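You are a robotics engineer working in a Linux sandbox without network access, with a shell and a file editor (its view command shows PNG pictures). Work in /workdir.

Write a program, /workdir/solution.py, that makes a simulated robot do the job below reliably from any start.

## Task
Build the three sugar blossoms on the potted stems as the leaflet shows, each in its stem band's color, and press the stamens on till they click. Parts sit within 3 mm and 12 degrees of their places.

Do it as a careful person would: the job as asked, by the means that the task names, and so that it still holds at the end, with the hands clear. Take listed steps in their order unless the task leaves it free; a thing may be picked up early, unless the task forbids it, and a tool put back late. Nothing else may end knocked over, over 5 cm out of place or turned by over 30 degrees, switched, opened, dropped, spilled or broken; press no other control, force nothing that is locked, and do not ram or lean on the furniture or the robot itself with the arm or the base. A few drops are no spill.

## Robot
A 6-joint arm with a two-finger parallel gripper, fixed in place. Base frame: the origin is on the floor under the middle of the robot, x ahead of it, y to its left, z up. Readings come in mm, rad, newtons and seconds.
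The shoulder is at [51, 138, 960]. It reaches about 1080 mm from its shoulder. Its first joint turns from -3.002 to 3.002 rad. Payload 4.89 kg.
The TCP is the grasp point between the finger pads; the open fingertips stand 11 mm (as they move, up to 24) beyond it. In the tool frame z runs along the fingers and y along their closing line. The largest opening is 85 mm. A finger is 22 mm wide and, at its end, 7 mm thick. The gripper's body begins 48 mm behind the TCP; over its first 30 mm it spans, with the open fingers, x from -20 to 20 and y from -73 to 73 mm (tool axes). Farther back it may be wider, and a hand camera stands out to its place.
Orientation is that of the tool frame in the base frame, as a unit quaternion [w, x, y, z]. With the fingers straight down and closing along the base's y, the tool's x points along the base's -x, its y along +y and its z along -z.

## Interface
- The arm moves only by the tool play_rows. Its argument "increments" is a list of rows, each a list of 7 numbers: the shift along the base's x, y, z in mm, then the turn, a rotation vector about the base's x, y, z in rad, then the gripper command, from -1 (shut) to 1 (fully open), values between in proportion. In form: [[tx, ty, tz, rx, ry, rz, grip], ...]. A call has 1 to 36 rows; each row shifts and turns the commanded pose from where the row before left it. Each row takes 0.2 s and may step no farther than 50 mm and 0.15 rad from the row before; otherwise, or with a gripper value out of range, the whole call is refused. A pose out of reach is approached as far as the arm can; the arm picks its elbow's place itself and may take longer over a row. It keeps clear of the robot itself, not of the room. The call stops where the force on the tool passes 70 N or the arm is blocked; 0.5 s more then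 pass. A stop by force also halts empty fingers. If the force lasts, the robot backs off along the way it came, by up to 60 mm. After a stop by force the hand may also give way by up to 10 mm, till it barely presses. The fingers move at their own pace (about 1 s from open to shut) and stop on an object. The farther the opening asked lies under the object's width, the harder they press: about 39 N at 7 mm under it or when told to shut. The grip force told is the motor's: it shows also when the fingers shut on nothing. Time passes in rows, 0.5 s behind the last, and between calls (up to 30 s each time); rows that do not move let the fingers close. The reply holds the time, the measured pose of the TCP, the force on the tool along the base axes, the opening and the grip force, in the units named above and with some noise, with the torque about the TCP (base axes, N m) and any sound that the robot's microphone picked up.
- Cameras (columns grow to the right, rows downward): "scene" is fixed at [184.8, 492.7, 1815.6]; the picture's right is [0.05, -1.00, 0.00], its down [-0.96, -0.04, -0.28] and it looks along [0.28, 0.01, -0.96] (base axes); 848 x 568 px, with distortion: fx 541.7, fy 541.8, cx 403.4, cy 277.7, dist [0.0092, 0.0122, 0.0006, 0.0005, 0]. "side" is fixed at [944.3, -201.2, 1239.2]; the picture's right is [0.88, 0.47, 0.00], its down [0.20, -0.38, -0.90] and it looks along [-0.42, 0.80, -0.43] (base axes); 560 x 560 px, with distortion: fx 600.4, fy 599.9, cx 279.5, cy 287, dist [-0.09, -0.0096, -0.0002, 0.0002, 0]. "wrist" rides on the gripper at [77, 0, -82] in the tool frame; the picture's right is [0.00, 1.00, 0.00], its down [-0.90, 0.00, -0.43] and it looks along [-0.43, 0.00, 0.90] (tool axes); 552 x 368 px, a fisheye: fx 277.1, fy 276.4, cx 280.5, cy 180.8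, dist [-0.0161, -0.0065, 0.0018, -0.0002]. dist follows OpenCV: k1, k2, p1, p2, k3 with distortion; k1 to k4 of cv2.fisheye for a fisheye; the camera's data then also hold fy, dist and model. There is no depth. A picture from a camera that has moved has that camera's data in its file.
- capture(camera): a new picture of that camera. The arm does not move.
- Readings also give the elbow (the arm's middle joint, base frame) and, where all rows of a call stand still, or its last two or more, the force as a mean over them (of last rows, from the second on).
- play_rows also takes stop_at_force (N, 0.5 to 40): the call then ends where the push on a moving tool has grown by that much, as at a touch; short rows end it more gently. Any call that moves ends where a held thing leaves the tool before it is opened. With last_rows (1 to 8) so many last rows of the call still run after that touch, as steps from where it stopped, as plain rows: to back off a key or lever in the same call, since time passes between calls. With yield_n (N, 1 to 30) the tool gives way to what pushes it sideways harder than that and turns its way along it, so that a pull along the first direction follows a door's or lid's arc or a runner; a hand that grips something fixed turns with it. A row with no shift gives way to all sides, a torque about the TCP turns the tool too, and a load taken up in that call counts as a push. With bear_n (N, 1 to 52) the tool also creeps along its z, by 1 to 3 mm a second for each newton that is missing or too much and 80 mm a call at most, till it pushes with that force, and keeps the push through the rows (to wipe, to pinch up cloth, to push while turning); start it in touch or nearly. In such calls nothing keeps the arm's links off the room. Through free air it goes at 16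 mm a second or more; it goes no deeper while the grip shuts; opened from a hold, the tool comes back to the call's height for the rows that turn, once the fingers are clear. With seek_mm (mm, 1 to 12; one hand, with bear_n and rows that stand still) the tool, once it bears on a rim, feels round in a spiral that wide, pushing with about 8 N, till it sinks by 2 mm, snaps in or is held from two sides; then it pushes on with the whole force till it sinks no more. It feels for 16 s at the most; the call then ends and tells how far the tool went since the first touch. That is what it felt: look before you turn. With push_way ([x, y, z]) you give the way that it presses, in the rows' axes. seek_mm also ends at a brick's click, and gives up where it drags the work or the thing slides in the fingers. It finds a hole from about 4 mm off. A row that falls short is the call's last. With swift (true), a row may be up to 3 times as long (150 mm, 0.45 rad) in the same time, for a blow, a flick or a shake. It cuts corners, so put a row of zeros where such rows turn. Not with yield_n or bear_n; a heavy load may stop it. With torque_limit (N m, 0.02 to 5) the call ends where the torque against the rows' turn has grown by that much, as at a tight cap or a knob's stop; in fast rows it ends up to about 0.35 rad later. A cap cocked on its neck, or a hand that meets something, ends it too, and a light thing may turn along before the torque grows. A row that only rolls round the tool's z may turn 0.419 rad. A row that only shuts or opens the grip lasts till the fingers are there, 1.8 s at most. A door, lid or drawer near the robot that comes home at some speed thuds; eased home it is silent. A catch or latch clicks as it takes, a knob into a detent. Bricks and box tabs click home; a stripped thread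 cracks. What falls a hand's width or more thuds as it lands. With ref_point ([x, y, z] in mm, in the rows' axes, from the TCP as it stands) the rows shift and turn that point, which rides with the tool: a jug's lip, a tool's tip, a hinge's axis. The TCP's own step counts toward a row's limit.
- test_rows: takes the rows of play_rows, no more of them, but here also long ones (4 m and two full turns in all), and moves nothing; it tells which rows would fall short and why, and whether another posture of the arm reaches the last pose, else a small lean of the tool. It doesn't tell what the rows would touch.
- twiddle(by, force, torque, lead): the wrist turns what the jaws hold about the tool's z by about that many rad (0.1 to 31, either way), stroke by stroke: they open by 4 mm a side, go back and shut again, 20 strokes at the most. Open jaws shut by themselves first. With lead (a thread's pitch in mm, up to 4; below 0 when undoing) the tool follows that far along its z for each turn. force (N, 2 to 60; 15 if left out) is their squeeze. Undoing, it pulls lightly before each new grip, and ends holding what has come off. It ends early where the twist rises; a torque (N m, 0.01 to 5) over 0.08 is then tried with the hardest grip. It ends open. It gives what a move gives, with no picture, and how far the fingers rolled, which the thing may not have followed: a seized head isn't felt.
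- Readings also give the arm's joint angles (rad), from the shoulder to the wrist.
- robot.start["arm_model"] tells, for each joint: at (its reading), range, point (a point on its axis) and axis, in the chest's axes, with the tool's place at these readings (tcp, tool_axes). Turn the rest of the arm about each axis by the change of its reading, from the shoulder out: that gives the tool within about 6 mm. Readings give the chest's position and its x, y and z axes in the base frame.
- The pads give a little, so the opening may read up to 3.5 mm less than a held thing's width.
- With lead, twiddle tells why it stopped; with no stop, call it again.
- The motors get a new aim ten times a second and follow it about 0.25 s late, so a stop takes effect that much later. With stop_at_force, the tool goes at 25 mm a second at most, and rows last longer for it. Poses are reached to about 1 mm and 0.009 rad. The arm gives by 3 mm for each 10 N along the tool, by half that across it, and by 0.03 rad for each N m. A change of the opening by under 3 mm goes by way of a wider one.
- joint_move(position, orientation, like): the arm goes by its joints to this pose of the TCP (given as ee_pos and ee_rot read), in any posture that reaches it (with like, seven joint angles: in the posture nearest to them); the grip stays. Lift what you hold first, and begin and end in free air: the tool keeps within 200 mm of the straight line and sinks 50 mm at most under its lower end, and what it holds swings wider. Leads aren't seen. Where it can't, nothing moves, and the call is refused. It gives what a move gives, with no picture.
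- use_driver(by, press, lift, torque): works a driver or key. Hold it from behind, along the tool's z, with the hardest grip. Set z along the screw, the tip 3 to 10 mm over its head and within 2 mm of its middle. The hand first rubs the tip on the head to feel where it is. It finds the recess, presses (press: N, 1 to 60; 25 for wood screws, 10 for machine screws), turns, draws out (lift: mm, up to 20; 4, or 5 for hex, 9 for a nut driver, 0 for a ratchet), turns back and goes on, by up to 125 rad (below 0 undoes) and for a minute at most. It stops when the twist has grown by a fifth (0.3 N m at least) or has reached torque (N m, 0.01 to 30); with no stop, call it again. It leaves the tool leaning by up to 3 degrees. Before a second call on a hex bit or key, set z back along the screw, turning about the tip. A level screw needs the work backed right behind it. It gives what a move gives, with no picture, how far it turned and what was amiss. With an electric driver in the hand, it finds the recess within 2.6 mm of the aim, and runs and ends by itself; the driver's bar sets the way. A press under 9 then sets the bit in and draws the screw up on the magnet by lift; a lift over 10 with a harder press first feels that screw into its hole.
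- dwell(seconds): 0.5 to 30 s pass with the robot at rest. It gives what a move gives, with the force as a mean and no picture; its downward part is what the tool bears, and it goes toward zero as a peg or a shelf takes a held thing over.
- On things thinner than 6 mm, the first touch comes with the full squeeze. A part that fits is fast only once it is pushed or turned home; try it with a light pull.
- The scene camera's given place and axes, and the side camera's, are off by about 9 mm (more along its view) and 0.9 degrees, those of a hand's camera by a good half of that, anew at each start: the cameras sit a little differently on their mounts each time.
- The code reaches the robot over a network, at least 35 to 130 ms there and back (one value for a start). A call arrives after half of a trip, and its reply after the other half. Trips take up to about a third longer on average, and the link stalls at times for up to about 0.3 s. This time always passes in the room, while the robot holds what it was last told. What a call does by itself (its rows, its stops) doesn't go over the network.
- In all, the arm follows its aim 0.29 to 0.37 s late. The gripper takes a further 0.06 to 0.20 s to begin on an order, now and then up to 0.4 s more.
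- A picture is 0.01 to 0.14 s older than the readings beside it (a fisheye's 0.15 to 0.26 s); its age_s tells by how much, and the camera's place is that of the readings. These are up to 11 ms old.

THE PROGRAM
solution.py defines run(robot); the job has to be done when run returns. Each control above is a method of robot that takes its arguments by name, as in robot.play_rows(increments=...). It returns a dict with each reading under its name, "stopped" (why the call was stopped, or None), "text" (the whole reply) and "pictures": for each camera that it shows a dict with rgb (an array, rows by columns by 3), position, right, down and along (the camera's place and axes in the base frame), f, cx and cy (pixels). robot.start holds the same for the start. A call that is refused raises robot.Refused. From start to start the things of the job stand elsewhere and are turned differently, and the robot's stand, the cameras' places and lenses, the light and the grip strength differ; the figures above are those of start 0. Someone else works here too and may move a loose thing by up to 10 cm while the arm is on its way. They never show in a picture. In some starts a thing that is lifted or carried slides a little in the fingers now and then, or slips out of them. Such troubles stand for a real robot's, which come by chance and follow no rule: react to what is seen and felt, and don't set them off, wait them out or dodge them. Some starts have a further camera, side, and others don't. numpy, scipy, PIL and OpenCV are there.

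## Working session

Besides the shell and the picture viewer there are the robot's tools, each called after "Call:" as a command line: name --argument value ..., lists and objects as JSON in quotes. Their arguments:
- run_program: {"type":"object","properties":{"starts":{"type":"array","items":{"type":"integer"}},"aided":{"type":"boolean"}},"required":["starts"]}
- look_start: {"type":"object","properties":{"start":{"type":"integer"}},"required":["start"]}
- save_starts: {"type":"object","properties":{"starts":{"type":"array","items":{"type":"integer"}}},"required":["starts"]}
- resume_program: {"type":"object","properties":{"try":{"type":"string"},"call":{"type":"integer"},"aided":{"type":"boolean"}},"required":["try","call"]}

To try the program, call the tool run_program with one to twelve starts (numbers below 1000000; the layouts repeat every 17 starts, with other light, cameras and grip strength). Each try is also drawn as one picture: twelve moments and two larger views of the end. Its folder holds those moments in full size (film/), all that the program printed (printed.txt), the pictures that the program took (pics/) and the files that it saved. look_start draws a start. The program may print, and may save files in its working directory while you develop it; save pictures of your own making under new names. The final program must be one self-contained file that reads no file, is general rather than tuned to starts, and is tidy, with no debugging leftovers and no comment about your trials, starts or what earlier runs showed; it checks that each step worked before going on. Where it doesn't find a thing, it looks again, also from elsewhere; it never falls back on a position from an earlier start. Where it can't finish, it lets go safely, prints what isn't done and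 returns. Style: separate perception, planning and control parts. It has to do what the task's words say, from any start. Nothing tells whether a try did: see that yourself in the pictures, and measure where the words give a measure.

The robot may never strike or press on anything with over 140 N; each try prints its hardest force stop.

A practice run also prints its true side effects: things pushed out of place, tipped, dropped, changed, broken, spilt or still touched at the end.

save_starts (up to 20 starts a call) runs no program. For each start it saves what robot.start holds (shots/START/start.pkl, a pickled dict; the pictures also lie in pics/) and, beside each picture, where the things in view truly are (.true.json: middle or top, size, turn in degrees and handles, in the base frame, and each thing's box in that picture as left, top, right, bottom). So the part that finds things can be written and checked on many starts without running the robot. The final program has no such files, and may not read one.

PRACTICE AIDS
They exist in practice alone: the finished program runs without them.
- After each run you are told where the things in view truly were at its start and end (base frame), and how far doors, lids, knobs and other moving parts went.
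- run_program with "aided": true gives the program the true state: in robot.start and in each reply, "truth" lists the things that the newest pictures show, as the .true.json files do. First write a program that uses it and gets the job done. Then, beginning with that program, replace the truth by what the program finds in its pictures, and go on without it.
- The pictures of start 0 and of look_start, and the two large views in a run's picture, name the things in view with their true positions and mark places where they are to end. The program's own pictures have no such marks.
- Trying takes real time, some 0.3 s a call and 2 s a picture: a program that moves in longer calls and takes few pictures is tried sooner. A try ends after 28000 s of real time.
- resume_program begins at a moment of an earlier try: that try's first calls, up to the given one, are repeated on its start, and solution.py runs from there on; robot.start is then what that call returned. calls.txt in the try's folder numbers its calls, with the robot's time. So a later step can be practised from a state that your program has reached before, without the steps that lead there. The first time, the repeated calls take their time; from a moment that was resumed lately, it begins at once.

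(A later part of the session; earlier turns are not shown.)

```bash
cd /workdir; cat src/30_plan.py
```

```text
# ======================================================================================
# Planning
# ======================================================================================

FINGERS_DOWN = np.diag([-1.0, 1.0, -1.0])
TRANSIT_HEIGHT = DESK_HEIGHT + 258      # hand and load pass over the finished blossoms
FULL_OPENING = 85.0
RELEASE_PLAY = 6.0
LINK_RADIUS = 60.0
LEAST_GAP = 6.0


def tool_axes(yaw, pitch=0.0):
    """Fingers down, closing across the bearing yaw, with the camera behind them; pitch swings them forward."""
    return turn("ZY", [yaw, -pitch]) @ FINGERS_DOWN


def tool_yaw(tool):
    return bearing(tool[:3, 1]) - 90


def tool_pitch(tool):
    return np.degrees(np.arcsin(tool[:3, 2] @ heading(tool_yaw(tool))))


class Reach:
    """What the arm can reach in its present posture, from the joints' description."""

    def __init__(self, start):
        model, chest = start["arm_model"], np.array(start["chest position"], float)
        points, across = np.array(model["point"], float), np.array(model["axis"][1], float)
        self.shoulder = chest + points[0]
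        self.upper_arm, self.forearm = (np.linalg.norm(np.cross(points[a] - points[b], across)) for a, b in ((3, 0), (4, 3)))
        self.offset = (points[5] - points[0]) @ across
        tool_z = np.array(model["tool_axes"], float)[2]
        self.wrist = np.linalg.norm(np.cross(points[6] - points[5], tool_z))
        self.hand = (np.array(model["tcp"]) - points[5]) @ tool_z

    def wrist_joints(self, tool):
        """The first joint's angle, and the places of the three wrist joints relative to the shoulder."""
        last = tool[:3, 3] - self.hand * tool[:3, 2] - self.shoulder
        swing = bearing(last) - np.degrees(np.arcsin(min(self.offset / np.hypot(*last[:2]), 1)))
        across = heading(swing + 90)
        middle = last - self.wrist * unit(np.cross(tool[:3, 2], across))
        return swing, np.array([middle - self.offset * across, middle, last])

    def swing(self, tool):
        return self.wrist_joints(tool)[0]

    def spare(self, tool):
        """How much farther the arm could stretch."""
        return self.upper_arm + self.forearm - 6 - np.linalg.norm(self.wrist_joints(tool)[1][0])

    def roll(self, tool):
        """The last joint's angle."""
        return bearing(np.cross(heading(self.swing(tool) + 90), tool[:3, 2]) @ tool[:3, :3])

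    def allows(self, tool):
        sideways = abs(tool[:3, 2] @ heading(self.swing(tool) + 90))
        return self.spare(tool) > 0 and abs(self.roll(tool)) < 166 and sideways < 0.88

    def links(self, tool):
        """Points along the middle of wrist and forearm."""
        swing, joints = self.wrist_joints(tool)
        stretch = np.linalg.norm(joints[0])
        along = (stretch ** 2 + self.upper_arm ** 2 - self.forearm ** 2) / (2 * stretch)
        bend = np.sqrt(max(self.upper_arm ** 2 - along ** 2, 0))
        elbow = along * unit(joints[0]) + bend * np.cross(unit(joints[0]), heading(swing + 90))
        return self.shoulder + np.r_[np.linspace(elbow, joints[0], 7), np.linspace(joints[0], joints[1], 3), joints[2:]]

    def pulled_in(self, tool):
        """The pose, drawn toward the robot as far as it takes to reach it."""
        for _ in range(8):
            if self.spare(tool) > -0.3:
                break
            tool = shifted(tool, self.spare(tool) * heading(self.swing(tool)))
        return tool

    def path(self, start, end, step):
        """Poses on the straight way, pulled into reach, turning so that the last joint keeps off its stops."""
        yaws = [self.swing(tool) + self.roll(tool) for tool in (start, end)]
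        first, last = (make_pose(tool[:3, 3], turn("z", -yaw) @ tool[:3, :3]) for tool, yaw in zip((start, end), yaws))
        twist = twist_between(first, last)
        swing = np.radians(abs(yaws[1] - yaws[0])) + np.linalg.norm(twist[3:])
        count = int(max(np.linalg.norm(twist[:3]) / step, swing / 0.13)) + 1
        poses = []
        for share in np.arange(1, count + 1) / count:
            pose = twisted(first, share * twist)
            pose[:3, :3] = turn("z", yaws[0] + share * (yaws[1] - yaws[0])) @ pose[:3, :3]
            poses.append(self.pulled_in(pose))
        return poses


def at_height(pose, height):
    return shifted(pose, (height - pose[2, 3]) * UP)


def travel_height(tool):
    """A hand that leans far over has its wrist low, and has to go higher."""
    return TRANSIT_HEIGHT + 3 * max(130 - tilt_of(tool), 0)


def clearance(tool, boxes, points):
    """The least distance between boxes on the tool and points in the room, up to 30 mm."""
    local = carry(inverse(tool), points)
    local = local[np.all((local > boxes[:, 0].min(axis=0) - 30) & (local < boxes[:, 1].max(axis=0) + 30), axis=1), None]
    outside = np.maximum(np.maximum(boxes[:, 0] - local, local - boxes[:, 1]), 0)
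    return np.sqrt(np.min(np.sum(outside ** 2, axis=-1), initial=30 ** 2))


def width_of(kind):
    return kind.span[1] - kind.span[0]


def approach_opening(kind):
    return min(width_of(kind) + 12, FULL_OPENING)


def lift_off(kind):
    """How far a seated part has to rise to be clear of the spindle."""
    return SPINDLE - kind.seat + 2


def grip_on(kind, spin, flip, pitch, lean, depth):
    """The tool's pose in the part's frame, for one of the grips that its symmetry allows.

    pitch turns the hand about the line between the pads, lean tips that line.
    """
    depth += abs(np.sin(np.radians(lean))) * width_of(kind) / 2 + abs(np.sin(np.radians(pitch))) * min(depth / 2, 6)
    touch = make_pose((0, sum(kind.span) / 2, kind.level), turn("x", lean) @ tool_axes(flip, pitch))
    return upright((0, 0, 0), spin) @ touch @ make_pose((0, 0, depth - finger_reach(width_of(kind))))


def grip_styles(kind):
    """Ways to hold a part, as (cost, flip, pitch, lean, depth), the plainest first."""
    pitches = [0] + [way * pitch for pitch in (6, 12, 18, 24, 30, 36) for way in (1, -1)]
    depths = [kind.depth] + [depth for depth in (6.0, 3.5) if depth < kind.depth]
    leans = (0, 7, -7, 14, -14) if kind is LEAVES else (0,)
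    ease = 9 if kind in (SMALL_RING, STAMEN) else 13
    return sorted(((pitch / ease) ** 2 + (lean / 5) ** 2 + 0.7 * (kind.depth - depth), flip, pitch, lean, depth)
                  for flip, pitch, lean, depth in itertools.product((0, 180), pitches, leans, depths))


def pinches(part):
    """Ways to nip a part that lies anyhow, with the line between the pads level. The fingertips may touch down."""
    body = carry(part.pose, part_solid(part.kind, round(radius_of(part.kind) / 12, 1)))
    middle, floor = carry(part.pose, middle_of(part.kind)), body[:, 2].min()
    offsets, heights = np.array(list(itertools.product(np.arange(-12, 13, 2.4), np.arange(-2.5, middle[2] - floor + 8, 2)))).T
    for yaw, pitch in itertools.product(bearing(part.pose[:3, 2]) + np.arange(0, 360, 12), range(-60, 31, 10)):
        axes = tool_axes(yaw, pitch)
        x, y, z = ((body - middle) @ axes).T
        depths = (floor + heights + 11 * abs(axes[2, 0]) - middle[2] - offsets * axes[2, 0]) / axes[2, 2]
        tips = np.c_[offsets, np.zeros(len(offsets)), depths]
        inside = np.minimum(11 - np.abs(x - tips[:, :1]), tips[:, 2:] - z)
        (low, high), (far_low, far_high) = ([way * np.where(inside > margin, way * y, -99).max(axis=1) for way in (-1, 1)]
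                                            for margin in (2, -2))
        for index in np.flatnonzero((low < -2) & (high > 2) & (far_high - high + low - far_low < 1.5)):
            width = high[index] - low[index]
            left, right = (np.c_[x, z][(inside[index] > 2) & (np.abs(y - side[index]) < 0.8)] for side in (low, high))
            skew = cdist(left, right).min() / width + np.linalg.norm(left.mean(axis=0) - right.mean(axis=0)) / width / 2
            if width < FULL_OPENING - 8 and skew < 0.45:
                place = tips[index] + (0, (low[index] + high[index]) / 2, -finger_reach(width))
                cost = 2 * skew + abs(axes[:, 1] @ part.pose[:3, 2]) + 0.15 * max(1.5 - heights[index], 0)
                yield Pinch(cost, make_pose(middle + axes @ place, axes), width)


def box_corners(boxes):
    return boxes[:, list(itertools.product((0, 1), repeat=3)), range(3)].reshape(-1, 3)


LAY_PITCHES = np.arange(-84, 31, 6)
LAY_UPS = np.array([tool_axes(0, pitch)[2] for pitch in LAY_PITCHES]).T


def layings(kind, held, width):
    """For each of LAY_PITCHES: how badly a held part would land on the desk, and the TCP's height for that."""
    part, fingers, hand = (-np.min(points @ LAY_UPS, axis=0) for points in (
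        carry(held, part_solid(kind)), box_corners(finger_boxes(width)), box_corners(HAND_BOXES)))
    heights = np.maximum.reduce([part + 0.5, fingers + 1.5, hand + LEAST_GAP + 1])
    tilts = np.degrees(np.arccos(np.clip(held[:3, 2] @ LAY_UPS, -1, 1)))
    toppling = 2 + 2 * np.tanh((tilts - kind.righting) / 14)
    return toppling + tilts / 50 + (heights - part) / 15 + (LAY_PITCHES / 100) ** 2, DESK_HEIGHT + heights


Pinch = namedtuple("Pinch", "cost tool width")
Placing = namedtuple("Placing", "cost spin rise")


class Planner:
    """Chooses grips, the hand's pose on a stem and places to look from."""

    def __init__(self, scene, reach):
        self.scene, self.reach = scene, reach
        self.failed = []        # poses of the tool in which a grip did not work

    def round_stem(self, part, stem):
        """The obstacles, without that stem's own blossom."""
        points = self.scene.solid(but=part)
        local = carry(inverse(self.scene.collar(stem)), points)
        return points[(np.linalg.norm(local[:, :2], axis=1) > 39) | (local[:, 2] < -30)]

    def round_part(self, part):
        """The obstacles, with the desk under the part."""
        below = np.r_[part.pose[:2, 3], DESK_HEIGHT]
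        desk = [grid(below - (size, size, 0), below + (size, size, 0), size / 10) for size in (70, 220)]
        return np.concatenate([self.scene.solid(but=part)] + desk)

    def gap(self, tool, opening, points):
        """How far hand and arm stay from the points; the fingers, whose place is known best, count 5 mm more."""
        links = cdist(self.reach.links(tool), points).min() - LINK_RADIUS
        return min(clearance(tool, finger_boxes(opening), points) + 5, clearance(tool, HAND_BOXES, points), links)

    def strain(self, tool, opening, closed, lift, points):
        """What it costs to come down to a pose, the last lift mm plumb; infinite where the arm can't."""
        if not (self.reach.allows(tool) and self.reach.allows(shifted(tool, lift * UP))):
            return np.inf
        gap = self.gap(tool, closed, points)
        for rise in np.arange(0, TRANSIT_HEIGHT - tool[2, 3] + 1, 22.0):
            if gap < LEAST_GAP:
                return np.inf
            gap = min(gap, self.gap(self.reach.pulled_in(shifted(tool, rise * UP)), opening, points))
        outward = abs(wrap(tool_yaw(tool) - bearing(tool[:3, 3] - self.reach.shoulder)))
        stretch = max(25 - self.reach.spare(shifted(tool, lift * UP)), 0)
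        tried = sum(np.linalg.norm(twist_between(other, tool) * [1, 1, 1, 40, 40, 40]) < 14 for other in self.failed)
        cost = (outward / 70) ** 2 + (max(16 - gap, 0) / 5) ** 2 + (stretch / 20) ** 2 + 30 * tried
        return cost if gap >= LEAST_GAP else np.inf

    def placing(self, part, stem, held, points):
        """The cheapest way to put a held part on its stem: its spin, and from how high it slides down by itself."""
        kind, width = part.kind, width_of(part.kind)
        best = Placing(np.inf, 0, 0)
        for rise, spin in itertools.product(np.arange(0, max(lift_off(kind) - 9, 1), 13), np.arange(0, 359, kind.period)):
            if rise / 2.5 < best.cost:
                tool = self.scene.seat(kind, stem) @ upright(rise * UP, spin) @ inverse(held)
                cost = rise / 2.5 + self.strain(tool, width + RELEASE_PLAY, width, lift_off(kind) + 8 - rise, points)
                best = min(best, Placing(cost, spin, rise))
        return best

    def choose_grip(self, part, stem):
        """The tool's pose in the part's frame that suits both the pick and the stem, or None."""
        kind, seated = part.kind, part.stand is self.scene.pot
        here = self.round_stem(part, stem) if seated else self.round_part(part)
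        there, lift = self.round_stem(part, stem), lift_off(kind) + 4 if seated else 22
        pose = part.pose if part.stand else shifted(part.pose, 1.5 * UP)        # fingertips may brush what it lies on
        best = np.inf, None
        for cost, *style in grip_styles(kind):
            if cost >= best[0]:
                break
            cost += self.placing(part, stem, inverse(grip_on(kind, 0, *style)), there).cost
            for spin in np.arange(0, 359, kind.period) if cost < best[0] else ():
                grip = grip_on(kind, spin, *style)
                total = cost + self.strain(pose @ grip, approach_opening(kind), width_of(kind), lift, here)
                if total < best[0]:
                    best = total, grip
        note("grip cost", best[0])
        return best[1]

    def choose_placing(self, part, stem, held):
        """As placing, and high enough for the fingers to open clear of the parts below; None if there is no way."""
        placing = self.placing(part, stem, held, self.round_stem(part, stem))
        if np.isinf(placing.cost):
            return None
        tool = self.scene.seat(part.kind, stem) @ upright((0, 0, 0), placing.spin) @ inverse(held)
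        boxes = np.r_[finger_boxes(width_of(part.kind) + RELEASE_PLAY), finger_boxes(width_of(part.kind))]
        points = self.scene.solid(but=part)
        rise = next((rise for rise in np.arange(0.8, 8) if clearance(shifted(tool, rise * UP), boxes, points) > 1.2), 8)
        return placing._replace(rise=max(placing.rise, rise))

    def round_workplace(self, place, but):
        """The obstacles for a hand that leans far over: also the desk, and whatever may stand behind the boards."""
        frame = self.scene.workplace()
        desk = grid((-700, -230, 0), (700, 500, 0), 25)
        unknown = (desk[:, 1] > 140) | ((np.abs(desk[:, 0]) > 480) & (desk[:, 1] > -140))
        unknown &= np.linalg.norm(carry(frame, desk)[:, :2] - place[:2], axis=1) > 130
        return np.r_[self.scene.solid(but), carry(frame, np.r_[desk, desk[unknown] + 50 * UP, desk[unknown] + 100 * UP])]

    def choose_pinch(self, part):
        """The pinch by which a part can best be set upright, and the opening to come down with; or None."""
        points, body = self.round_workplace(part.pose[:3, 3], part), carry(part.pose, part_solid(part.kind))
        options = [pinch._replace(cost=pinch.cost + layings(part.kind, inverse(pinch.tool) @ part.pose, pinch.width)[0].min())
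                   for pinch in pinches(part)]
        best = np.inf, None
        for pinch in sorted(options, key=lambda pinch: pinch.cost):
            if pinch.cost >= best[0]:
                break
            x, y, z = carry(inverse(pinch.tool), (body + np.linspace(0, -30, 7)[:, None, None] * UP).reshape(-1, 3)).T
            passed = (np.abs(x) < 13) & (z < finger_reach(pinch.width) + 2)
            opening = min(2 * np.abs(y[passed]).max() + 9, FULL_OPENING)
            total = pinch.cost + 0.1 * self.strain(shifted(pinch.tool, 3.5 * UP), opening, pinch.width, 22, points)
            if total < best[0]:
                best = total, (pinch, opening)
        note("pinch cost", best[0], len(options))
        return best[1]

    def choose_laying(self, part, held, width):
        """The tool's pose for standing a held part on the bare desk between the boards, or None."""
        frame, solid = self.scene.workplace(), self.scene.solid(but=part)
        spots = carry(frame, grid((-120, -50, 0), (120, 40, 0), 30))
        room = cdist(spots[:, :2], solid[:, :2]).min(axis=1)
        points = self.round_workplace(frame[:3, 3], part)
        best = np.inf, None
        for cost, height, pitch in sorted(zip(*layings(part.kind, held, width), LAY_PITCHES)):
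            for index, yaw in itertools.product(np.argsort(-room)[:6], range(0, 360, 15)):
                crowding = max(75 - room[index], 0) / 40
                if cost + crowding < best[0]:
                    axes = tool_axes(yaw, pitch)
                    tool = at_height(make_pose(spots[index] - axes @ carry(held, middle_of(part.kind)), axes), height)
                    total = cost + crowding + 0.05 * self.strain(tool, width + 12, width, 22, points)
                    if total < best[0]:
                        best = total, tool
        note("laying cost", best[0])
        return best[1]

    def viewpoint(self, camera, targets, yaw, side, pitches):
        """A pose of the tool, high enough to travel, whose camera sees the targets from side mm across its bearing."""
        best = -np.inf, None
        middle, points = targets.mean(axis=0), self.scene.solid()
        for rank, (pitch, ahead, across) in enumerate(itertools.product(pitches, (10, -15, 35, -50), (side, 1.35 * side))):
            place = middle + ahead * heading(yaw) + across * heading(yaw + 90)
            tool = self.reach.pulled_in(make_pose((*place[:2], TRANSIT_HEIGHT), tool_axes(yaw, pitch)))
            if abs(self.reach.roll(tool)) > 160:
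                tool = self.reach.pulled_in(make_pose(tool[:3, 3], turn("z", -np.sign(self.reach.roll(tool)) * 20) @ tool[:3, :3]))
            worth = (10 * camera.sees(carry(inverse(tool), targets)).mean() - 0.04 * rank
                     - np.linalg.norm(tool[:2, 3] - place[:2]) / 40)
            if worth > best[0]:
                worth -= 10 * max(18 - self.gap(tool, FULL_OPENING, points), 0)
            if worth > best[0]:
                best = worth, tool
        return best[1]

    def close_up(self, target, yaw):
        """A pose of the tool low over a target, or None where there is no room for that."""
        points = self.scene.solid()
        for rise, pitch in itertools.product((65, 95, 130, 170), (0, 12, 24, 36)):
            tool = make_pose(target + rise * UP - (rise - 45) * np.radians(pitch) * heading(yaw), tool_axes(yaw, pitch))
            if np.isfinite(self.strain(tool, FULL_OPENING, FULL_OPENING, 0, points)) and self.gap(tool, FULL_OPENING, points) > 18:
                return tool
        return None

    def overview(self, mount, target, yaw, pitch, distance):
        """A pose of the tool, high enough to travel, whose camera faces the target."""
        camera = make_pose(axes=tool_axes(yaw, pitch)) @ mount
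        back = max(distance, (TRANSIT_HEIGHT + camera[2, 3] - target[2]) / max(-camera[2, 2], 0.3))
        return self.reach.pulled_in(make_pose(target - back * camera[:3, 2] - camera[:3, 3], tool_axes(yaw, pitch)))
```

```bash
cd /workdir; cat src/40_arm.py; cat dev/shim.py dev/build.py dev/x_inject.py dev/story.py dev/calls.py dev/lib.py
```

```text
# ======================================================================================
# Control
# ======================================================================================

FAST, SLOW, CREEP = 36.0, 8.0, 2.5      # mm a row


class Setback(Exception):
    """A step did not work; the job looks again and repeats it."""


class Unfinished(Exception):
    """The job cannot go on."""


class Arm:
    """Moves the tool to poses, and keeps track of the pose that was last commanded."""

    def __init__(self, robot):
        self.robot, self.reading = robot, robot.start
        self.reach = Reach(robot.start)
        self.bias = np.zeros(3)         # of the reported position, against the hand camera's
        self.aim = self.reported
        self.grip = float(np.clip(2 * self.opening / FULL_OPENING - 1, -1, 1))
        self.clicks = 0

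    @property
    def reported(self):
        w, x, y, z = self.reading["ee_rot"]
        return make_pose(self.reading["ee_pos"], Rotation.from_quat([x, y, z, w]).as_matrix())

    @property
    def pose(self):
        return shifted(self.reported, -self.bias)

    @property
    def goal(self):
        return shifted(self.aim, -self.bias)

    @property
    def opening(self):
        return self.reading["grip_width"]

    @property
    def squeezes(self):
        return self.reading["gripper_force"] > 3

    @property
    def force(self):
        mean = re.search(r"mean force: \[(.*?)\]", self.reading["text"])
        return np.array(mean.group(1).split(",") if mean else self.reading["wrist_force"], float)

    def play(self, poses, rest=0, **options):
        """Runs through the poses, then rests for some rows. Returns why it stopped early, or None."""
        aims = [self.aim] + [shifted(pose, self.bias) for pose in poses]
        twists = []
        for twist in map(twist_between, aims, aims[1:]):
            pieces = int(max(np.linalg.norm(twist[:3]) / 48, np.linalg.norm(twist[3:]) / 0.145)) + 1
            twists += [twist / pieces] * pieces
        twists += [np.zeros(6)] * rest
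        for first in range(0, len(twists), 36):
            block = twists[first:first + 36]
            self.reading = self.robot.play_rows(increments=[[*map(float, twist), self.grip] for twist in block], **options)
            self.clicks += bool(re.search("snap|click", str(self.reading.get("heard"))))
            self.aim = functools.reduce(twisted, block, self.aim)
            if self.reading["stopped"] or np.linalg.norm(self.aim[:3, 3] - self.reported[:3, 3]) > 12:
                self.aim = self.reported
                return self.reading["stopped"] or "it fell short"
        return None

    def move(self, tool, step=FAST, rest=0, **options):
        return self.play(self.reach.path(self.goal, tool, step), rest, **options)

    def shift(self, shift, step=SLOW, rest=0, **options):
        return self.move(shifted(self.goal, shift), step, rest, **options)

    def follow(self, poses, rest=0):
        """A move through free air."""
        stopped = self.play(poses, rest)
        if stopped:
            raise Setback(f"a move was cut short ({stopped})")

    def go(self, tool, step=FAST, rest=0):
        self.follow(self.reach.path(self.goal, tool, step), rest)

    def rise(self, height=TRANSIT_HEIGHT):
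        if self.goal[2, 3] < height - 4:
            self.go(at_height(self.goal, height))

    def travel(self, tool, rest=0):
        """Goes up, across and down."""
        height = max(travel_height(self.goal), travel_height(tool))
        self.rise(height)
        poses = self.reach.path(self.goal, at_height(tool, max(height, tool[2, 3])), FAST)
        if tool[2, 3] < height:
            poses += 2 * poses[-1:] + self.reach.path(at_height(tool, height), tool, FAST * 0.7)
        self.follow(poses, rest)

    def align(self, tool, tolerance=0.55, tries=5):
        """Corrects the command till the measured position is on the pose; the arm moves in steps of about 1 mm."""
        for _ in range(tries):
            error = tool[:3, 3] - self.pose[:3, 3]
            off = np.abs(error) > (tolerance, tolerance, 0.9)
            if not off.any():
                break
            self.shift(0.8 * error * off)

    def ask_opening(self, opening):
        self.grip = float(np.clip(2 * opening / FULL_OPENING - 1, -1, 1))

    def set_opening(self, opening):
        self.ask_opening(opening)
        self.play([], rest=3)


class Camera:
    """The hand camera: takes views and knows how it sits on the tool."""

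    def __init__(self, robot, arm):
        self.robot, self.arm = robot, arm
        self.sample = View(robot.start["pictures"]["wrist"])
        self.given_mount = make_pose((76.9, 0.06, -81.6), turn("ZX", [90, -25.485]))
        self.correction = np.eye(4)
        self.cast = np.zeros(2)
        self.biases = []

    @property
    def mount(self):
        return self.given_mount @ self.correction

    def adopt(self, correction, views):
        self.correction = correction
        for view in views:
            view.pose = view.given_pose @ correction

    def balance(self, cast, views):
        self.cast = cast
        for view in views:
            view.cast, view.cache = cast, {}

    def take(self, load=NO_FACES):
        """A view from where the hand rests; load holds the faces of what it carries, in the tool's frame."""
        view = View(self.robot.capture(camera="wrist")["pictures"]["wrist"])
        view.tool = view.given_pose @ inverse(self.given_mount)
        view.opening, view.cast = self.arm.opening, self.cast
        view.obstacles = carry(view.tool, np.r_[finger_faces(view.opening), load])
        self.biases.append(self.arm.reported[:3, 3] - view.tool[:3, 3])
        self.arm.bias = np.mean(self.biases, axis=0)
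        view.pose = shifted(view.tool, (self.arm.pose[:3, 3] - view.tool[:3, 3]) / 2) @ self.mount
        return view

    def on_tool(self, view=None, load=NO_FACES):
        """A view in the tool's frame."""
        opening = view.opening if view else self.arm.opening
        return (view or self.sample).placed(self.mount, np.r_[finger_faces(opening), load])



# ---- development logging ----
import pickle as _pk, time as _time
_LOG=[]; _OUT=open('notes.txt','w'); _T=[0.0]
def _fmt(a):
    if isinstance(a,np.ndarray): return np.array2string(a,precision=2,suppress_small=True,max_line_width=300)
    if isinstance(a,(float,np.floating)): return '%.2f'%a
    return str(a)
def note(*a):
    _OUT.write('%d t%.0f '%(len(_LOG)-1,_T[0])+' '.join(map(_fmt,a))+'\n'); _OUT.flush()
_print=print
def print(*a):
    note('>>',*a)
    if 'is on the' not in str(a[0]): _print(*a)
_SKIP=('time_s','ee_pos','ee_rot','wrist_force','moment','grip_width','gripper_force','joint angles','elbow','chest position','chest axes',"joints allow a turn about the tool's z of",'mean force','taken','stops so far')
def _slim(r):
    r=dict(r)
    if r.get('pictures'): r['pictures']={k:dict(p,rgb=cv2.imencode('.png',p['rgb'])[1]) for k,p in r['pictures'].items()}
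    return r
class _Spy:
    def __init__(s,r): s.r=r; s.start=r.start; s.Refused=r.Refused; _LOG.append(('start',{},_slim(r.start)))
    def __getattr__(s,n):
        def f(**k):
            r=getattr(s.r,n)(**k); _LOG.append((n,k,_slim(r))); _T[0]=r.get('time_s',_T[0])
            x=[l for l in r['text'].split('\n') if l.split(':')[0] not in _SKIP and l.strip()]
            if n!='capture' and x: note('!!',n,x,r.get('ee_pos'),r.get('grip_width'))
            return r
        return f
_run=run
def run(robot):
    t=_time.time()
    try: _run(_Spy(robot))
    finally:
        _pk.dump(_LOG,open('log.pkl','wb')); _print('real %.0f s, cpu %.0f s, %d pictures'%(_time.time()-t,_time.process_time(),sum(c[0]=='capture' for c in _LOG)))
import glob,sys,re,ast
src=''.join(open(f).read() for f in sorted(glob.glob('/workdir/src/*.py')))
if 'final' in sys.argv:
    lines=src.split('\n'); drop=set()
    for n in ast.walk(ast.parse(src)):
        if isinstance(n,ast.Expr) and isinstance(n.value,ast.Call) and getattr(n.value.func,'id','')=='note': drop|=set(range(n.lineno-1,n.end_lineno))
    src='\n'.join(l for i,l in enumerate(lines) if i not in drop)
else: src+=open('/workdir/dev/shim.py').read()+''.join(open('/workdir/dev/%s.py'%a).read() for a in sys.argv[1:])
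ast.parse(src); open('/workdir/solution.py','w').write(src); print(len(src.split('\n')),'lines')
_INJ=dict(armed=False,rng=None,seen=set())
_lift=Hand.lift
def _lift2(self,h):
    _lift(self,h)
    if _INJ['rng'] is None: _INJ['rng']=np.random.default_rng(int(abs(self.arm.reading['ee_pos'][0])*10))
    if id(self.part) not in _INJ['seen']:
        _INJ['seen'].add(id(self.part)); _INJ['armed']=_INJ['rng'].random()<(0.35 if self.part.kind is LEAVES else 0.6); _INJ['name']=str(self.part)
Hand.lift=_lift2
_ga=_Spy.__getattr__
def _ga2(s,n):
    f=_ga(s,n)
    def g(**k):
        if n=='play_rows' and _INJ['armed']:
            rows=np.array(k['increments']); rng=_INJ['rng']
            if np.linalg.norm(rows[:,:2].sum(0))>60 or rng.random()<0.35:
                _INJ['armed']=False; i=int(rng.choice([0,0,1,2,rng.integers(len(rows))])); i=min(i,len(rows)-1)
                rows=np.r_[rows,[[0]*6+[rows[-1,6]]]*2][:36]
                rows[i:,6]=np.minimum(rows[i:,6]+10/42.5,1); k=dict(k,increments=rows.tolist()); note('INJECT',_INJ['name'],i,len(rows))
        return f(**k)
    return g
_Spy.__getattr__=_ga2
_print0=_print
def print(*a):
    note('>>',*a)
    if 'is on the' not in str(a[0]) and 'not in the hand' not in str(a[0]): _print0(*a)
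import sys,re
# condensed account of the recoveries in a run
name=sys.argv[1]; a=int(sys.argv[2]) if len(sys.argv)>2 else 0; b=int(sys.argv[3]) if len(sys.argv)>3 else 10**9
on=False; last=None; rep=0
for l in open(f'/workdir/runs/{name}/notes.txt'):
    m=re.match(r'(\d+) t\d+ (\S+) ?(.*)',l)
    if not m or not a<=int(m[1])<=b: continue
    n,k,r=m.groups(); r=re.sub(r"'stops so far[^']*',? ?",'',r)
    if 'play_rows []' in r: continue
    if k=='INJECT' or (k=='>>' and 'is on the' not in r): on=True
    if not on: continue
    if k=='>>' and 'is on the' in r: on=False; r='OK'
    if k in('INJECT','>>','!!','pick','lay','gripped','loose'):
        if 'not in the hand' in r or 'snap' in r: continue
        if k=='loose':
            r=r.split('[(')[0]
            if float(r.split('edge')[1].split()[0])<0.17: continue
        if 'heard: thud' in r and 'stopped' not in r: continue
        r=re.sub(r'\d+\.\d+',lambda m:m[0] if float(m[0])<1 and k=='loose' else '%.0f'%float(m[0]) if float(m[0])>9 else '%.1f'%float(m[0]),r); r=re.sub(r'\s+',' ',r).replace('Trying again: ','')
        print(n,k,r[:150])
import pickle,sys,numpy as np
L=pickle.load(open(f'/workdir/runs/{sys.argv[1]}/log.pkl','rb'))
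for rng in sys.argv[2:]:
  a,b=map(int,rng.split('-'))
  for i in range(a,b+1):
    n,k,r=L[i]
    if n=='capture': continue
    rows=np.array(k['increments']); print(i,len(rows),rows[:,:3].sum(0).round(),'%.2f'%np.linalg.norm(rows[:,3:6],axis=1).sum(),'->',r['ee_pos'],np.degrees(r['joint angles'])[[0,1,3,4,5,6]].round(),r['wrist_force'],r['grip_width'],(r['stopped'] or '')[:60],[l[:160] for l in r['text'].split('\n') if 'out of reach' in l] or '')
  print()
import glob,pickle,sys,time,json
sys.path.insert(0,'/workdir/dev')
for _f in sorted(glob.glob('/workdir/src/*.py')): exec(compile(open(_f).read(),_f,'exec'))
from mont import mont
np.set_printoptions(precision=2,suppress=True,linewidth=200)
def _fmt(a):
    if isinstance(a,np.ndarray): return np.array2string(a,precision=2,suppress_small=True,max_line_width=300)
    if isinstance(a,(float,np.floating)): return '%.2f'%a
    return str(a)
def note(*a): print(*map(_fmt,a))
NOM=make_pose((76.9,0.06,-81.6),turn("ZX",[90,-25.485]))
def V(path,x=None):
    p=pickle.load(open(path,'rb')); v=View(p); v.opening=p.get('width',85); v.tool=v.given_pose@inverse(NOM); v.obstacles=carry(v.tool,finger_faces(v.opening))
    if x is not None: v.pose=v.given_pose@twisted(np.eye(4),x)
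    return v
def draw(v,items,centre=None,half=60,zoom=4,obst=NO_FACES):
    c=v.project(np.array(centre if centre is not None else items[0][1][:3,3]+[0,0,5.]))
    x0,y0=np.round(c-half).astype(int)
    im=cv2.copyMakeBorder(v.rgb,300,300,300,300,cv2.BORDER_CONSTANT)[max(y0+300,0):y0+300+2*half,max(x0+300,0):x0+300+2*half]
    if im.shape[:2]!=(2*half,2*half): return np.zeros((2*half*zoom,2*half*zoom,3),np.uint8)
    im=(np.clip(im/max(np.percentile(im,99),20),0,1)**0.7*255).astype(np.uint8)[:,:,::-1]
    im=cv2.resize(im,None,fx=zoom,fy=zoom,interpolation=cv2.INTER_CUBIC)
    for sh,pose in items:
        pr=probe_edges(v,sh,pose,obst,3)
        if pr is None: continue
        votes,off=edge_match(pr,np.zeros(len(pr.points)),0.7)
        for p,w in zip(pr.pixels,votes):
            q=((p-[x0,y0]+.5)*zoom-.5)*16
            cv2.circle(im,(int(q[0]),int(q[1])),14,(0,int(255*min(1,w*2.5)),255),-1,cv2.LINE_AA,4)
    return im
def fat(r):
    r=dict(r)
    if r.get('pictures'): r['pictures']={k:dict(p,rgb=cv2.imdecode(p['rgb'],1)) for k,p in r['pictures'].items()}
    return r
import re as _re
class Run:
    def __init__(s,name):
        s.L=pickle.load(open(f'/workdir/runs/{name}/log.pkl','rb')); s.notes=open(f'/workdir/runs/{name}/notes.txt').read()
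        m=_re.findall(r'mount \[(.*?)\]',s.notes); s.corr=twisted(np.eye(4),np.array(m[-1].split(),float)/[1,1,1,1e3,1e3,1e3]) if m else np.eye(4)
    def reading(s,i): return next(r for n,k,r in s.L[i::-1] if n!='capture')
    def view(s,i,cam='wrist'):
        v=View(fat(s.L[i][2])['pictures'][cam]); v.opening=s.reading(i)['grip_width']; v.tool=v.given_pose@inverse(NOM)
        v.obstacles=carry(v.tool,finger_faces(v.opening)); v.pose=v.given_pose@s.corr; return v
    def on_tool(s,i):
        v=s.view(i); return v.placed(NOM@s.corr,finger_faces(v.opening))
    def truth(s,i): return s.L[i][2].get('truth',[])
    def captures(s): return [i for i,c in enumerate(s.L) if c[0]=='capture']
def sheet(ims,cols,path):
    h=max(i.shape[0] for i in ims); w=max(i.shape[1] for i in ims)
    ims=[cv2.copyMakeBorder(i,0,h-i.shape[0],0,w-i.shape[1],cv2.BORDER_CONSTANT) for i in ims]
    ims+=[np.zeros_like(ims[0])]*(-len(ims)%cols)
    cv2.imwrite(path,np.vstack([np.hstack(ims[k:k+cols]) for k in range(0,len(ims),cols)]))
def true_scene(i):
    s=pickle.load(open(f'/workdir/shots/{i}/start.pkl','rb')); R=Reach(s)
    t=json.load(open(glob.glob(f'/workdir/shots/{i}/pics/*scene.true.json')[0])); t=t if isinstance(t,list) else t['things']
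    sc=Scene(); pot=t[0]; sc.pot.pose=upright((*pot['centre'][:2],750),pot['yaw'])@upright((0,3.5,0))@upright((0,-3.5,0))
    lv=[x for x in t if x['name']=='leaf pair']; lr=[x for x in t if x['name'].startswith('large')]
    for b,xs in zip(sc.boards,(lv,lr)):
        b.pose=upright((*np.mean([x['centre'] for x in xs],axis=0)[:2],750),xs[0]['yaw'])@upright((0,-42,0))
    sc.bands=PETAL_COLOURS
    return sc,R
KINDS={'leaf pair':LEAVES,'calyx':CALYX,'large petal ring':LARGE_RING,'small petal ring':SMALL_RING,'stamen':STAMEN}
CENTRE={LEAVES:(0,0,3),CALYX:(0,1.35,6),LARGE_RING:(0,0.75,7),SMALL_RING:(0,-0.35,7),STAMEN:(0,0,9)}
```

```bash
cd /workdir; cat src/50_job.py
```

```text
# ======================================================================================
# The job
# ======================================================================================

STEM_ORDER = (0, 2, 1)      # the tall one in the middle comes last
SPIN_TOLERANCE = 6.0
SURE_MATCH, FAIR_MATCH = 0.42, 0.2     # scores of a lost part's fit
PECKS = np.array([(0, 0, 0), (0, 0, 0), (1.5, 0, 0), (-1.5, 0, 0), (0, 1.5, 0), (0, -1.5, 0),
                  (3, 0, 0), (-3, 0, 0), (4.5, 0, 0), (-4.5, 0, 0)])


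class Lookout:
    """Carries the camera round and keeps the scene up to date."""

    def __init__(self, robot, arm, scene, planner):
        self.robot, self.arm, self.scene, self.planner = robot, arm, scene, planner
        self.camera = Camera(robot, arm)
        self.load = NO_FACES
        self.at_first = [], []      # views and known things from before any part was touched

    def look(self, tool=None):
        if tool is not None:
            self.arm.travel(tool, rest=2)
        return self.camera.take(self.load)

    def look_at(self, targets, yaw, sides, pitches):
        sight = self.camera.on_tool(load=self.load)
        tools = [self.planner.viewpoint(sight, targets, yaw, side, pitches) for side in sides]
        tools.sort(key=lambda tool: np.linalg.norm(tool[:3, 3] - self.arm.goal[:3, 3]))
        return [self.look(tool) for tool in tools]

    def look_round(self, target, angles, distance):
        """Views of a target from several (yaw off the robot's line of sight, pitch)."""
        outward = bearing(target - self.arm.reach.shoulder)
        return [self.look(self.planner.overview(self.camera.mount, target, outward + yaw, pitch, distance))
                for yaw, pitch in angles]

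    def sweep(self):
        """Yields views of the desk round the robot, each with the middle of what it shows."""
        shoulder = self.arm.reach.shoulder
        first = bearing(self.arm.pose[:3, 3] - shoulder)
        for angle in first + np.array([0, 35, 70, 105, -35, -70]):
            target = np.r_[shoulder[:2], DESK_HEIGHT] + 780 * heading(angle)
            yield self.look_round(target, [(0, 12)], 450)[0], target

    def spot_pot(self):
        """Yields places where the pot seems to stand: from the fixed camera first, then from the hand's."""
        fixed = View(self.robot.start["pictures"]["scene"])
        below = fixed.point_at([fixed.centre], DESK_HEIGHT)[0]
        for view, middle in itertools.chain([(fixed, below)], self.sweep()):
            score, pose = find_by_colour(bowl_shape(), [view], middle, 700, 4.0, [0])
            note("spot", score, pose[:3, 3])
            if score > 0.4 and np.linalg.norm(pose[:2, 3] - self.arm.reach.shoulder[:2]) < 1100:
                yield pose[:3, 3]

    def survey(self):
        """Finds the pot, the leaflet and the boards, calibrates the hand camera and reads the colours."""
        scene, camera = self.scene, self.camera
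        for place in self.spot_pot():
            views = self.look_round(place + 120 * UP, [(0, 8), (-50, 22), (-100, 5), (0, -18), (100, 5), (50, 22)], 230)
            views += self.look_round(place, [(35, 10), (-35, 10)], 430)
            matches = match_views(views)
            correction = calibrate_mount(views, matches)
            if correction is None:
                continue
            note("mount", twist_between(np.eye(4), correction) * [1, 1, 1, 1e3, 1e3, 1e3])
            camera.adopt(correction, views)
            scene.leaflet = find_leaflet(views, matches)
            camera.balance(camera.cast + colour_cast(views, scene.leaflet), views)
            note("cast", camera.cast, len(scene.leaflet))
            if scene.discover(scene.pot, views[:6], place, 140):
                break
        else:
            raise Unfinished("the pot was not found")
        scene.read_band_colours(views[:6])
        for board in scene.boards:
            if not (scene.discover(board, views[-2:], place, 520)
                    or any(scene.discover(board, [view], middle, 520) for view, middle in self.sweep())):
                raise Unfinished(f"the {board.name} was not found")
        scene.read_ring_colours(views)
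        self.at_first = views, scene.coloured()
        note("bands", scene.bands, [part.colour for part in scene.parts[9:]])

    def track(self, stand, views):
        """Makes sure that a stand is about where it was; if not, finds it again and calls for a new plan."""
        before = stand.pose
        if not self.scene.track(stand, views):
            if not self.scene.track(stand, self.look_round(before[:3, 3], [(25, 8), (-25, 8)], 400)):
                raise Setback(f"the {stand.name} is not to be seen")
            raise Setback(f"the {stand.name} was out of sight")
        if np.linalg.norm(stand.pose[:3, 3] - before[:3, 3]) + 1.5 * abs(wrap(yaw_of(stand.pose) - yaw_of(before))) > 15:
            raise Setback(f"the {stand.name} has moved")

    def search_round(self, part, centre, radius):
        """Looks for a lost part from high up, then closely at each likely place. Returns the best (score, pose)."""
        scene, best = self.scene, (0.0, None)
        views = self.look_round(centre, [(-60, 10), (0, 0), (60, 10), (0, -20)], 380)
        for stand in [scene.pot] + scene.boards:
            if np.linalg.norm(stand.pose[:3, 3] - centre) < 200:
                scene.track(stand, views)
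        self.arm.ask_opening(FULL_OPENING)
        for place in spot_loose(part, (views, scene.coloured()), self.at_first, scene.resting_places(centre, radius)):
            outward = bearing(place - self.arm.reach.shoulder)
            tools = [self.planner.close_up(place, outward + yaw) for yaw in (-70, 0, 70)]
            close = [self.look(tool) for tool in tools if tool is not None]
            found = fit_loose(part, close + views * (len(close) < 2), scene.coloured(), scene.faces_near(place), place)
            best = max(best, found, key=lambda found: found[0])
            if best[0] > SURE_MATCH:
                break
        return best

    def search(self, part):
        """Finds a lost part: first along the way on which it was lost, then all over the work area."""
        way, best = part.way * (1, 1, 0) + DESK_HEIGHT * UP, (0.0, None)
        areas = [(way.mean(axis=0), np.linalg.norm(way[1] - way[0]) / 2 + 130)]
        elsewhere = carry(self.scene.workplace(), [(x, y, 0) for x in (-330, 0, 330) for y in (0, 200)])
        areas += [(centre, 230) for centre in sorted(elsewhere, key=lambda centre: np.linalg.norm(centre - way[0]))]
        for centre, radius in areas:
            best = max(best, self.search_round(part, centre, radius), key=lambda found: found[0])
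            if best[0] > SURE_MATCH:
                break
        if best[0] < FAIR_MATCH:
            raise Unfinished(f"the {part} was not found")
        part.put(None, best[1])


class Hand:
    """Picks parts up, keeps track of how they sit between the fingers, and lets them go."""

    def __init__(self, arm, scene, planner, lookout):
        self.arm, self.scene, self.planner, self.lookout = arm, scene, planner, lookout
        self.part, self.held = None, None       # what it holds, and its pose in the tool's frame
        self.fit_to_thread = False
        self.last_felt = None                   # where the part was last known to be in the hand

    def hold(self, part, held):
        self.part, self.held = part, held
        self.lookout.load = carry(held, part.shape.faces) if part else NO_FACES

    def feel_load(self):
        part, here = self.part, self.arm.pose[:3, 3]
        if not self.arm.squeezes:
            self.hold(None, None)
            part.lose(self.last_felt, here)
            raise Setback(f"the {part} is not in the hand")
        self.last_felt = here

    def measure_load(self, view, fresh=False):
        """Measures how the part sits in the hand; tells whether it could be made out."""
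        self.feel_load()
        fit = measure_held(self.part, self.held, self.lookout.camera.on_tool(view), fresh)
        if fit.score > 0.1:
            self.hold(self.part, fit.pose)
        return fit.score > 0.1

    def locate(self, part, grip):
        """Measures a part on its stand on the way to it."""
        arm, scene, lookout = self.arm, self.scene, self.lookout
        pitch, yaw = tool_pitch(part.pose @ grip), tool_yaw(part.pose @ grip)
        views = lookout.look_at(carry(part.pose, circle(45, 0, 12)), yaw, [0], [pitch, pitch - 12, 0])
        lookout.track(part.stand, views)
        arm.travel(shifted(part.pose @ grip, (36 + lift_off(part.kind) * (part.stand is scene.pot)) * UP), rest=2)
        views.append(lookout.look())
        fit = scene.measure_part(part, views)
        if fit is None:
            if scene.stays(part.stand, views[-1]):
                part.lose(part.pose[:3, 3], part.pose[:3, 3])
            raise Setback(f"the {part} is not where it was")
        part.put(part.stand, fit.pose)

    def close_on(self, part, tool, width):
        """Comes down round a part and closes the fingers on it."""
        arm, loose, place = self.arm, part.stand is None, part.pose[:3, 3]
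        arm.go(shifted(tool, 20 * UP), SLOW)
        arm.align(shifted(tool, 20 * UP), 0.8, 2)
        stopped = arm.shift(-20 * UP, CREEP * 2, stop_at_force=6)
        blocked = stopped and arm.pose[2, 3] > tool[2, 3] + 3.5 * loose
        if not blocked:
            if not stopped and arm.force[2] < 2:
                arm.align(tool, 0.7, 3)
            opening = arm.opening
            for squeeze in (5, 9):
                if not arm.squeezes:
                    arm.set_opening(max(width - squeeze, 2))
            note("gripped", arm.opening, arm.reading["gripper_force"], arm.force, arm.pose[:3, 3] - tool[:3, 3])
            if arm.squeezes:
                held = inverse(arm.pose) @ part.pose
                held[1, 3] = (inverse(tool) @ part.pose)[1, 3]
                self.hold(part, held)
                part.lose(place, place)
                return self.feel_load()
            arm.set_opening(opening)
        self.planner.failed.append(tool)
        arm.shift(20 * UP)
        if loose:
            part.lose(place, place)
        raise Setback(f"the fingers met something beside the {part}" if blocked else f"the fingers missed the {part}")

    def grip(self, part, stem):
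        """Takes hold of a part: ready for its stem if that is possible, else so that it can be set upright."""
        arm, kind, loose = self.arm, part.kind, part.stand is None
        grip = self.planner.choose_grip(part, stem)
        self.fit_to_thread = grip is not None
        if grip is not None:
            opening, width = approach_opening(kind), width_of(kind) * np.hypot(*grip[:2, 1])
        elif part.stand is not self.scene.pot and (choice := self.planner.choose_pinch(part)):
            (_, tool, width), opening = choice
            grip = inverse(part.pose) @ tool
        else:
            raise Unfinished(f"the fingers cannot get at the {part}")
        note("pick", part, self.fit_to_thread, "yaw", tool_yaw(part.pose @ grip), "pitch", tool_pitch(part.pose @ grip), "rel", 180 - tilt_of(grip), width, opening)
        arm.rise()
        arm.ask_opening(opening)
        if loose:
            arm.travel(shifted(part.pose @ grip, 36 * UP), rest=2)
        else:
            self.locate(part, grip)
        self.close_on(part, part.pose @ grip, width)
        if self.fit_to_thread and not self.measure_load(self.lookout.look(), fresh=True):
            self.fit_to_thread = not loose

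    def lift(self, height):
        self.arm.shift(height * UP, CREEP * 2)
        self.feel_load()

    def release(self, play):
        self.arm.set_opening(self.arm.opening + play)
        self.hold(None, None)

    def lay_down(self):
        """Stands the part on the bare desk, as nearly upright as the grip allows."""
        arm, part = self.arm, self.part
        tool = self.planner.choose_laying(part, self.held, arm.opening)
        if tool is None:
            raise Unfinished(f"there is no room to put the {part} down")
        note("lay", part, "yaw", tool_yaw(tool), "pitch", tool_pitch(tool), "tilt", tilt_of(tool @ self.held), tool[:3, 3])
        arm.travel(shifted(tool, 15 * UP), rest=2)
        self.feel_load()
        arm.shift((tool[2, 3] - arm.pose[2, 3]) * UP, CREEP, rest=2, stop_at_force=3)
        place = carry(arm.pose @ self.held, middle_of(part.kind))
        self.release(12)
        part.lose(place, place)
        arm.shift(30 * UP)


class Builder:
    """Puts the parts on the stems."""

    def __init__(self, robot):
        self.arm = Arm(robot)
        self.scene = Scene()
        self.planner = Planner(self.scene, self.arm.reach)
        self.lookout = Lookout(robot, self.arm, self.scene, self.planner)
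        self.hand = Hand(self.arm, self.scene, self.planner, self.lookout)
        self.done = {}      # the part for each finished (kind, stem)

    def feel_in(self, hover, limit):
        """Lowers the part over the spindle's tip in short steps, giving way sideways. Tells whether it went on."""
        arm, clicks = self.arm, self.arm.clicks
        arm.go(hover, CREEP * 2)
        arm.align(hover)
        give = np.zeros(3)
        for depth in (2, 3.5, 5, 6.5):
            arm.shift((hover[2, 3] - depth - arm.pose[2, 3]) * UP + give, rest=3)
            note("probe", arm.pose[:3, 3] - hover[:3, 3], arm.force)
            self.hand.feel_load()
            if arm.clicks > clicks:
                break
            sideways = arm.force * (1, 1, 0)
            give = 0.8 * unit(sideways) * (np.linalg.norm(sideways) > 0.9)
            if arm.force[2] > limit:
                arm.shift((depth + 0.5) * UP)
                return False, 1.5 * give
        return True, give

    def press(self, seated, clicks):
        """Pushes the held stamen home. Tells whether it is fast: by its click, or else by a light pull."""
        arm = self.arm
        while arm.force[2] < (5 if arm.clicks > clicks else 13) and arm.pose[2, 3] > seated[2, 3] - 9:
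            arm.shift(-UP, rest=3)
            note("press", arm.pose[:3, 3] - seated[:3, 3], arm.force, arm.clicks - clicks, arm.opening)
        arm.shift(arm.force[2] * 0.3 * UP, rest=3)
        if arm.clicks > clicks:
            return True
        start = arm.goal
        for _ in range(6):
            arm.shift(UP, rest=3)
            note("pull", arm.pose[:3, 3] - seated[:3, 3], arm.force)
            if arm.force[2] < -1.2:
                arm.move(start, CREEP)
                return True
        return False

    def thread(self, stem, attempt):
        """Brings the held part onto its stem, presses it home if it is a stamen, and lets go."""
        arm, hand, part, scene, lookout = self.arm, self.hand, self.hand.part, self.scene, self.lookout
        kind, clicks = part.kind, arm.clicks
        placing = self.planner.choose_placing(part, stem, hand.held)
        if placing is None:
            hand.fit_to_thread = False
            raise Setback(f"the {part} cannot be put on as it is held")
        seat = upright(kind.seat * UP, placing.spin)
        yaw = tool_yaw(scene.collar(stem) @ seat @ inverse(hand.held))
        views = lookout.look_at(carry(scene.collar(stem), np.outer(np.linspace(kind.seat, SPINDLE, 6), UP)), yaw,
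                                (-55, 55), (20, 8, -8, 32))
        hand.measure_load(views[-1])
        lookout.track(scene.pot, views)
        arm.travel(shifted(scene.collar(stem) @ seat @ inverse(hand.held), (lift_off(kind) + 8) * UP), rest=2)
        views.append(lookout.look())
        hand.measure_load(views[-1])
        if not scene.stays(scene.pot, views[-1]) and attempt < 2:
            raise Setback("the pot is not where it was")
        seated = scene.measure_spindle(stem, views) @ seat @ inverse(hand.held)
        lead = np.zeros(3)
        for peck in PECKS[:2 + 4 * attempt]:
            hover = shifted(seated, lift_off(kind) * UP + lead + turn("z", yaw) @ peck)
            entered, give = self.feel_in(hover, 3.5 if kind is STAMEN and attempt else 1.8)
            lead += give
            if entered:
                break
        else:
            raise Setback(f"the {part} met the spindle's tip")
        note("lead", lead, placing)
        if arm.clicks == clicks:
            rise = 2 if kind is STAMEN else placing.rise
            stopped = arm.shift(give + (seated[2, 3] + rise - arm.pose[2, 3]) * UP, CREEP, rest=2, stop_at_force=5)
            note("lowered", arm.pose[:3, 3] - seated[:3, 3], arm.force, stopped)
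        if not scene.stays(scene.pot, lookout.look()) and attempt < 2 and arm.clicks == clicks:
            hand.lift(lift_off(kind))
            raise Setback("the pot is not where it was")
        self.let_sit(stem, seat, seated, clicks)

    def let_sit(self, stem, seat, seated, clicks):
        arm, part = self.arm, self.hand.part
        if part.kind is STAMEN and not self.press(seated, clicks):
            self.hand.lift(lift_off(STAMEN))
            raise Setback("the stamen did not click")
        self.hand.release(RELEASE_PLAY)
        part.put(self.scene.pot, self.scene.collar(stem) @ seat)
        arm.shift((seated[2, 3] + lift_off(part.kind) + 8 - arm.pose[2, 3]) * UP, SLOW)

    def check_seat(self, part):
        """Looks whether a part sits on its stem, turned as the leaflet shows."""
        scene, yaw, views = self.scene, tool_yaw(self.arm.goal), []
        for side in (45, -45):
            views += self.lookout.look_at(carry(part.pose, part.shape.edges[::6, 0]), yaw, [side], (5, 20, -10))
            scene.track(scene.pot, views)
            fit = scene.measure_part(part, views)
            if fit:
                part.put(scene.pot, upright(part.pose[:3, 3], yaw_of(fit.pose)))
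                if scene.spin_error(part) < SPIN_TOLERANCE:
                    return
        if fit is None:
            part.lose(part.pose[:3, 3], part.pose[:3, 3])
            raise Setback(f"the {part} is not on its stem")
        raise Setback(f"the {part} is turned by {scene.spin_error(part):.0f} degrees")

    def find(self, part, stem):
        """Finds a lost part; one that was lost over its stem may have slid down the spindle."""
        seat, way = self.scene.seat(part.kind, stem), part.way
        if np.linalg.norm(way[:, :2] - seat[:2, 3], axis=1).min() < 120:
            views = self.lookout.look_at(carry(seat, part.shape.edges[::6, 0]), tool_yaw(self.arm.goal), (45, -45), (5, 20, -10))
            self.scene.track(self.scene.pot, views)
            part.put(self.scene.pot, self.scene.seat(part.kind, stem))
            fit = self.scene.measure_part(part, views)
            if fit:
                return part.put(self.scene.pot, upright(part.pose[:3, 3], yaw_of(fit.pose)))
            part.lose(*way)
        self.lookout.search(part)

    def mount(self, part, stem):
        """Works on a part, from wherever it is, till it sits on its stem."""
        hand, attempts = self.hand, 0
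        for _ in range(40):
            try:
                if hand.part:
                    hand.feel_load()
                    if not hand.fit_to_thread or attempts > 2:
                        hand.lay_down()
                        continue
                    attempts += 1
                    self.thread(stem, attempts - 1)
                    return self.check_seat(part)
                if part.local is None:
                    self.find(part, stem)
                seated, attempts = part.stand is self.scene.pot, 0
                hand.grip(part, stem)
                if seated and part.kind is STAMEN:
                    self.let_sit(stem, upright(STAMEN.seat * UP), self.arm.pose, self.arm.clicks)
                    return self.check_seat(part)
                hand.lift(14 + lift_off(part.kind) * seated)
            except Setback as setback:
                print(f"Trying again: {setback}.")
        raise Unfinished(f"the {part} could not be put on")

    def let_go(self):
        """Puts down what the hand still holds."""
        for _ in range(3):
            if self.hand.part:
                with contextlib.suppress(Setback):
                    self.hand.feel_load()
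                    self.hand.lay_down()

    def do_step(self, kind, stems):
        """Puts one kind of part on the stems. A part that gives trouble gets a second turn after the others."""
        parts = [part for part in self.scene.parts if part.kind is kind]
        if parts[0].colour in PETAL_COLOURS:
            parts.sort(key=lambda part: self.scene.bands.index(part.colour))
        else:
            parts = [parts[STEM_ORDER.index(stem)] for stem in range(3)]
        for stem in 2 * stems:
            if (kind, stem) not in self.done:
                try:
                    self.mount(parts[stem], stem)
                    self.done[kind, stem] = parts[stem]
                    print(f"The {parts[stem]} is on the {self.scene.bands[stem]} stem.")
                except Unfinished as problem:
                    print(f"Left for now: {problem}.")
                    self.let_go()

    def build(self):
        self.lookout.survey()
        stems = list(STEM_ORDER)
        for kind in STEPS:
            self.do_step(kind, stems)
            stems = [stem for stem in stems if (kind, stem) in self.done]
        self.lookout.look_round(self.scene.pot.pose[:3, 3] + 150 * UP, [(-30, 10), (30, 10)], 260)

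    def report(self):
        names = self.scene.bands or ("first", "second", "third")
        for stem, name in enumerate(names):
            missing = [kind.name for kind in STEPS if (kind, stem) not in self.done]
            print(f"Not done on the {name} stem: {', '.join(missing)}." if missing else f"The {name} blossom is built.")


def run(robot):
    builder = Builder(robot)
    try:
        builder.build()
    except (Unfinished, Setback, robot.Refused) as problem:
        print(f"Stopped: {problem}.")
        with contextlib.suppress(Unfinished, Setback, robot.Refused):
            builder.let_go()
            builder.arm.rise()
    builder.report()
```

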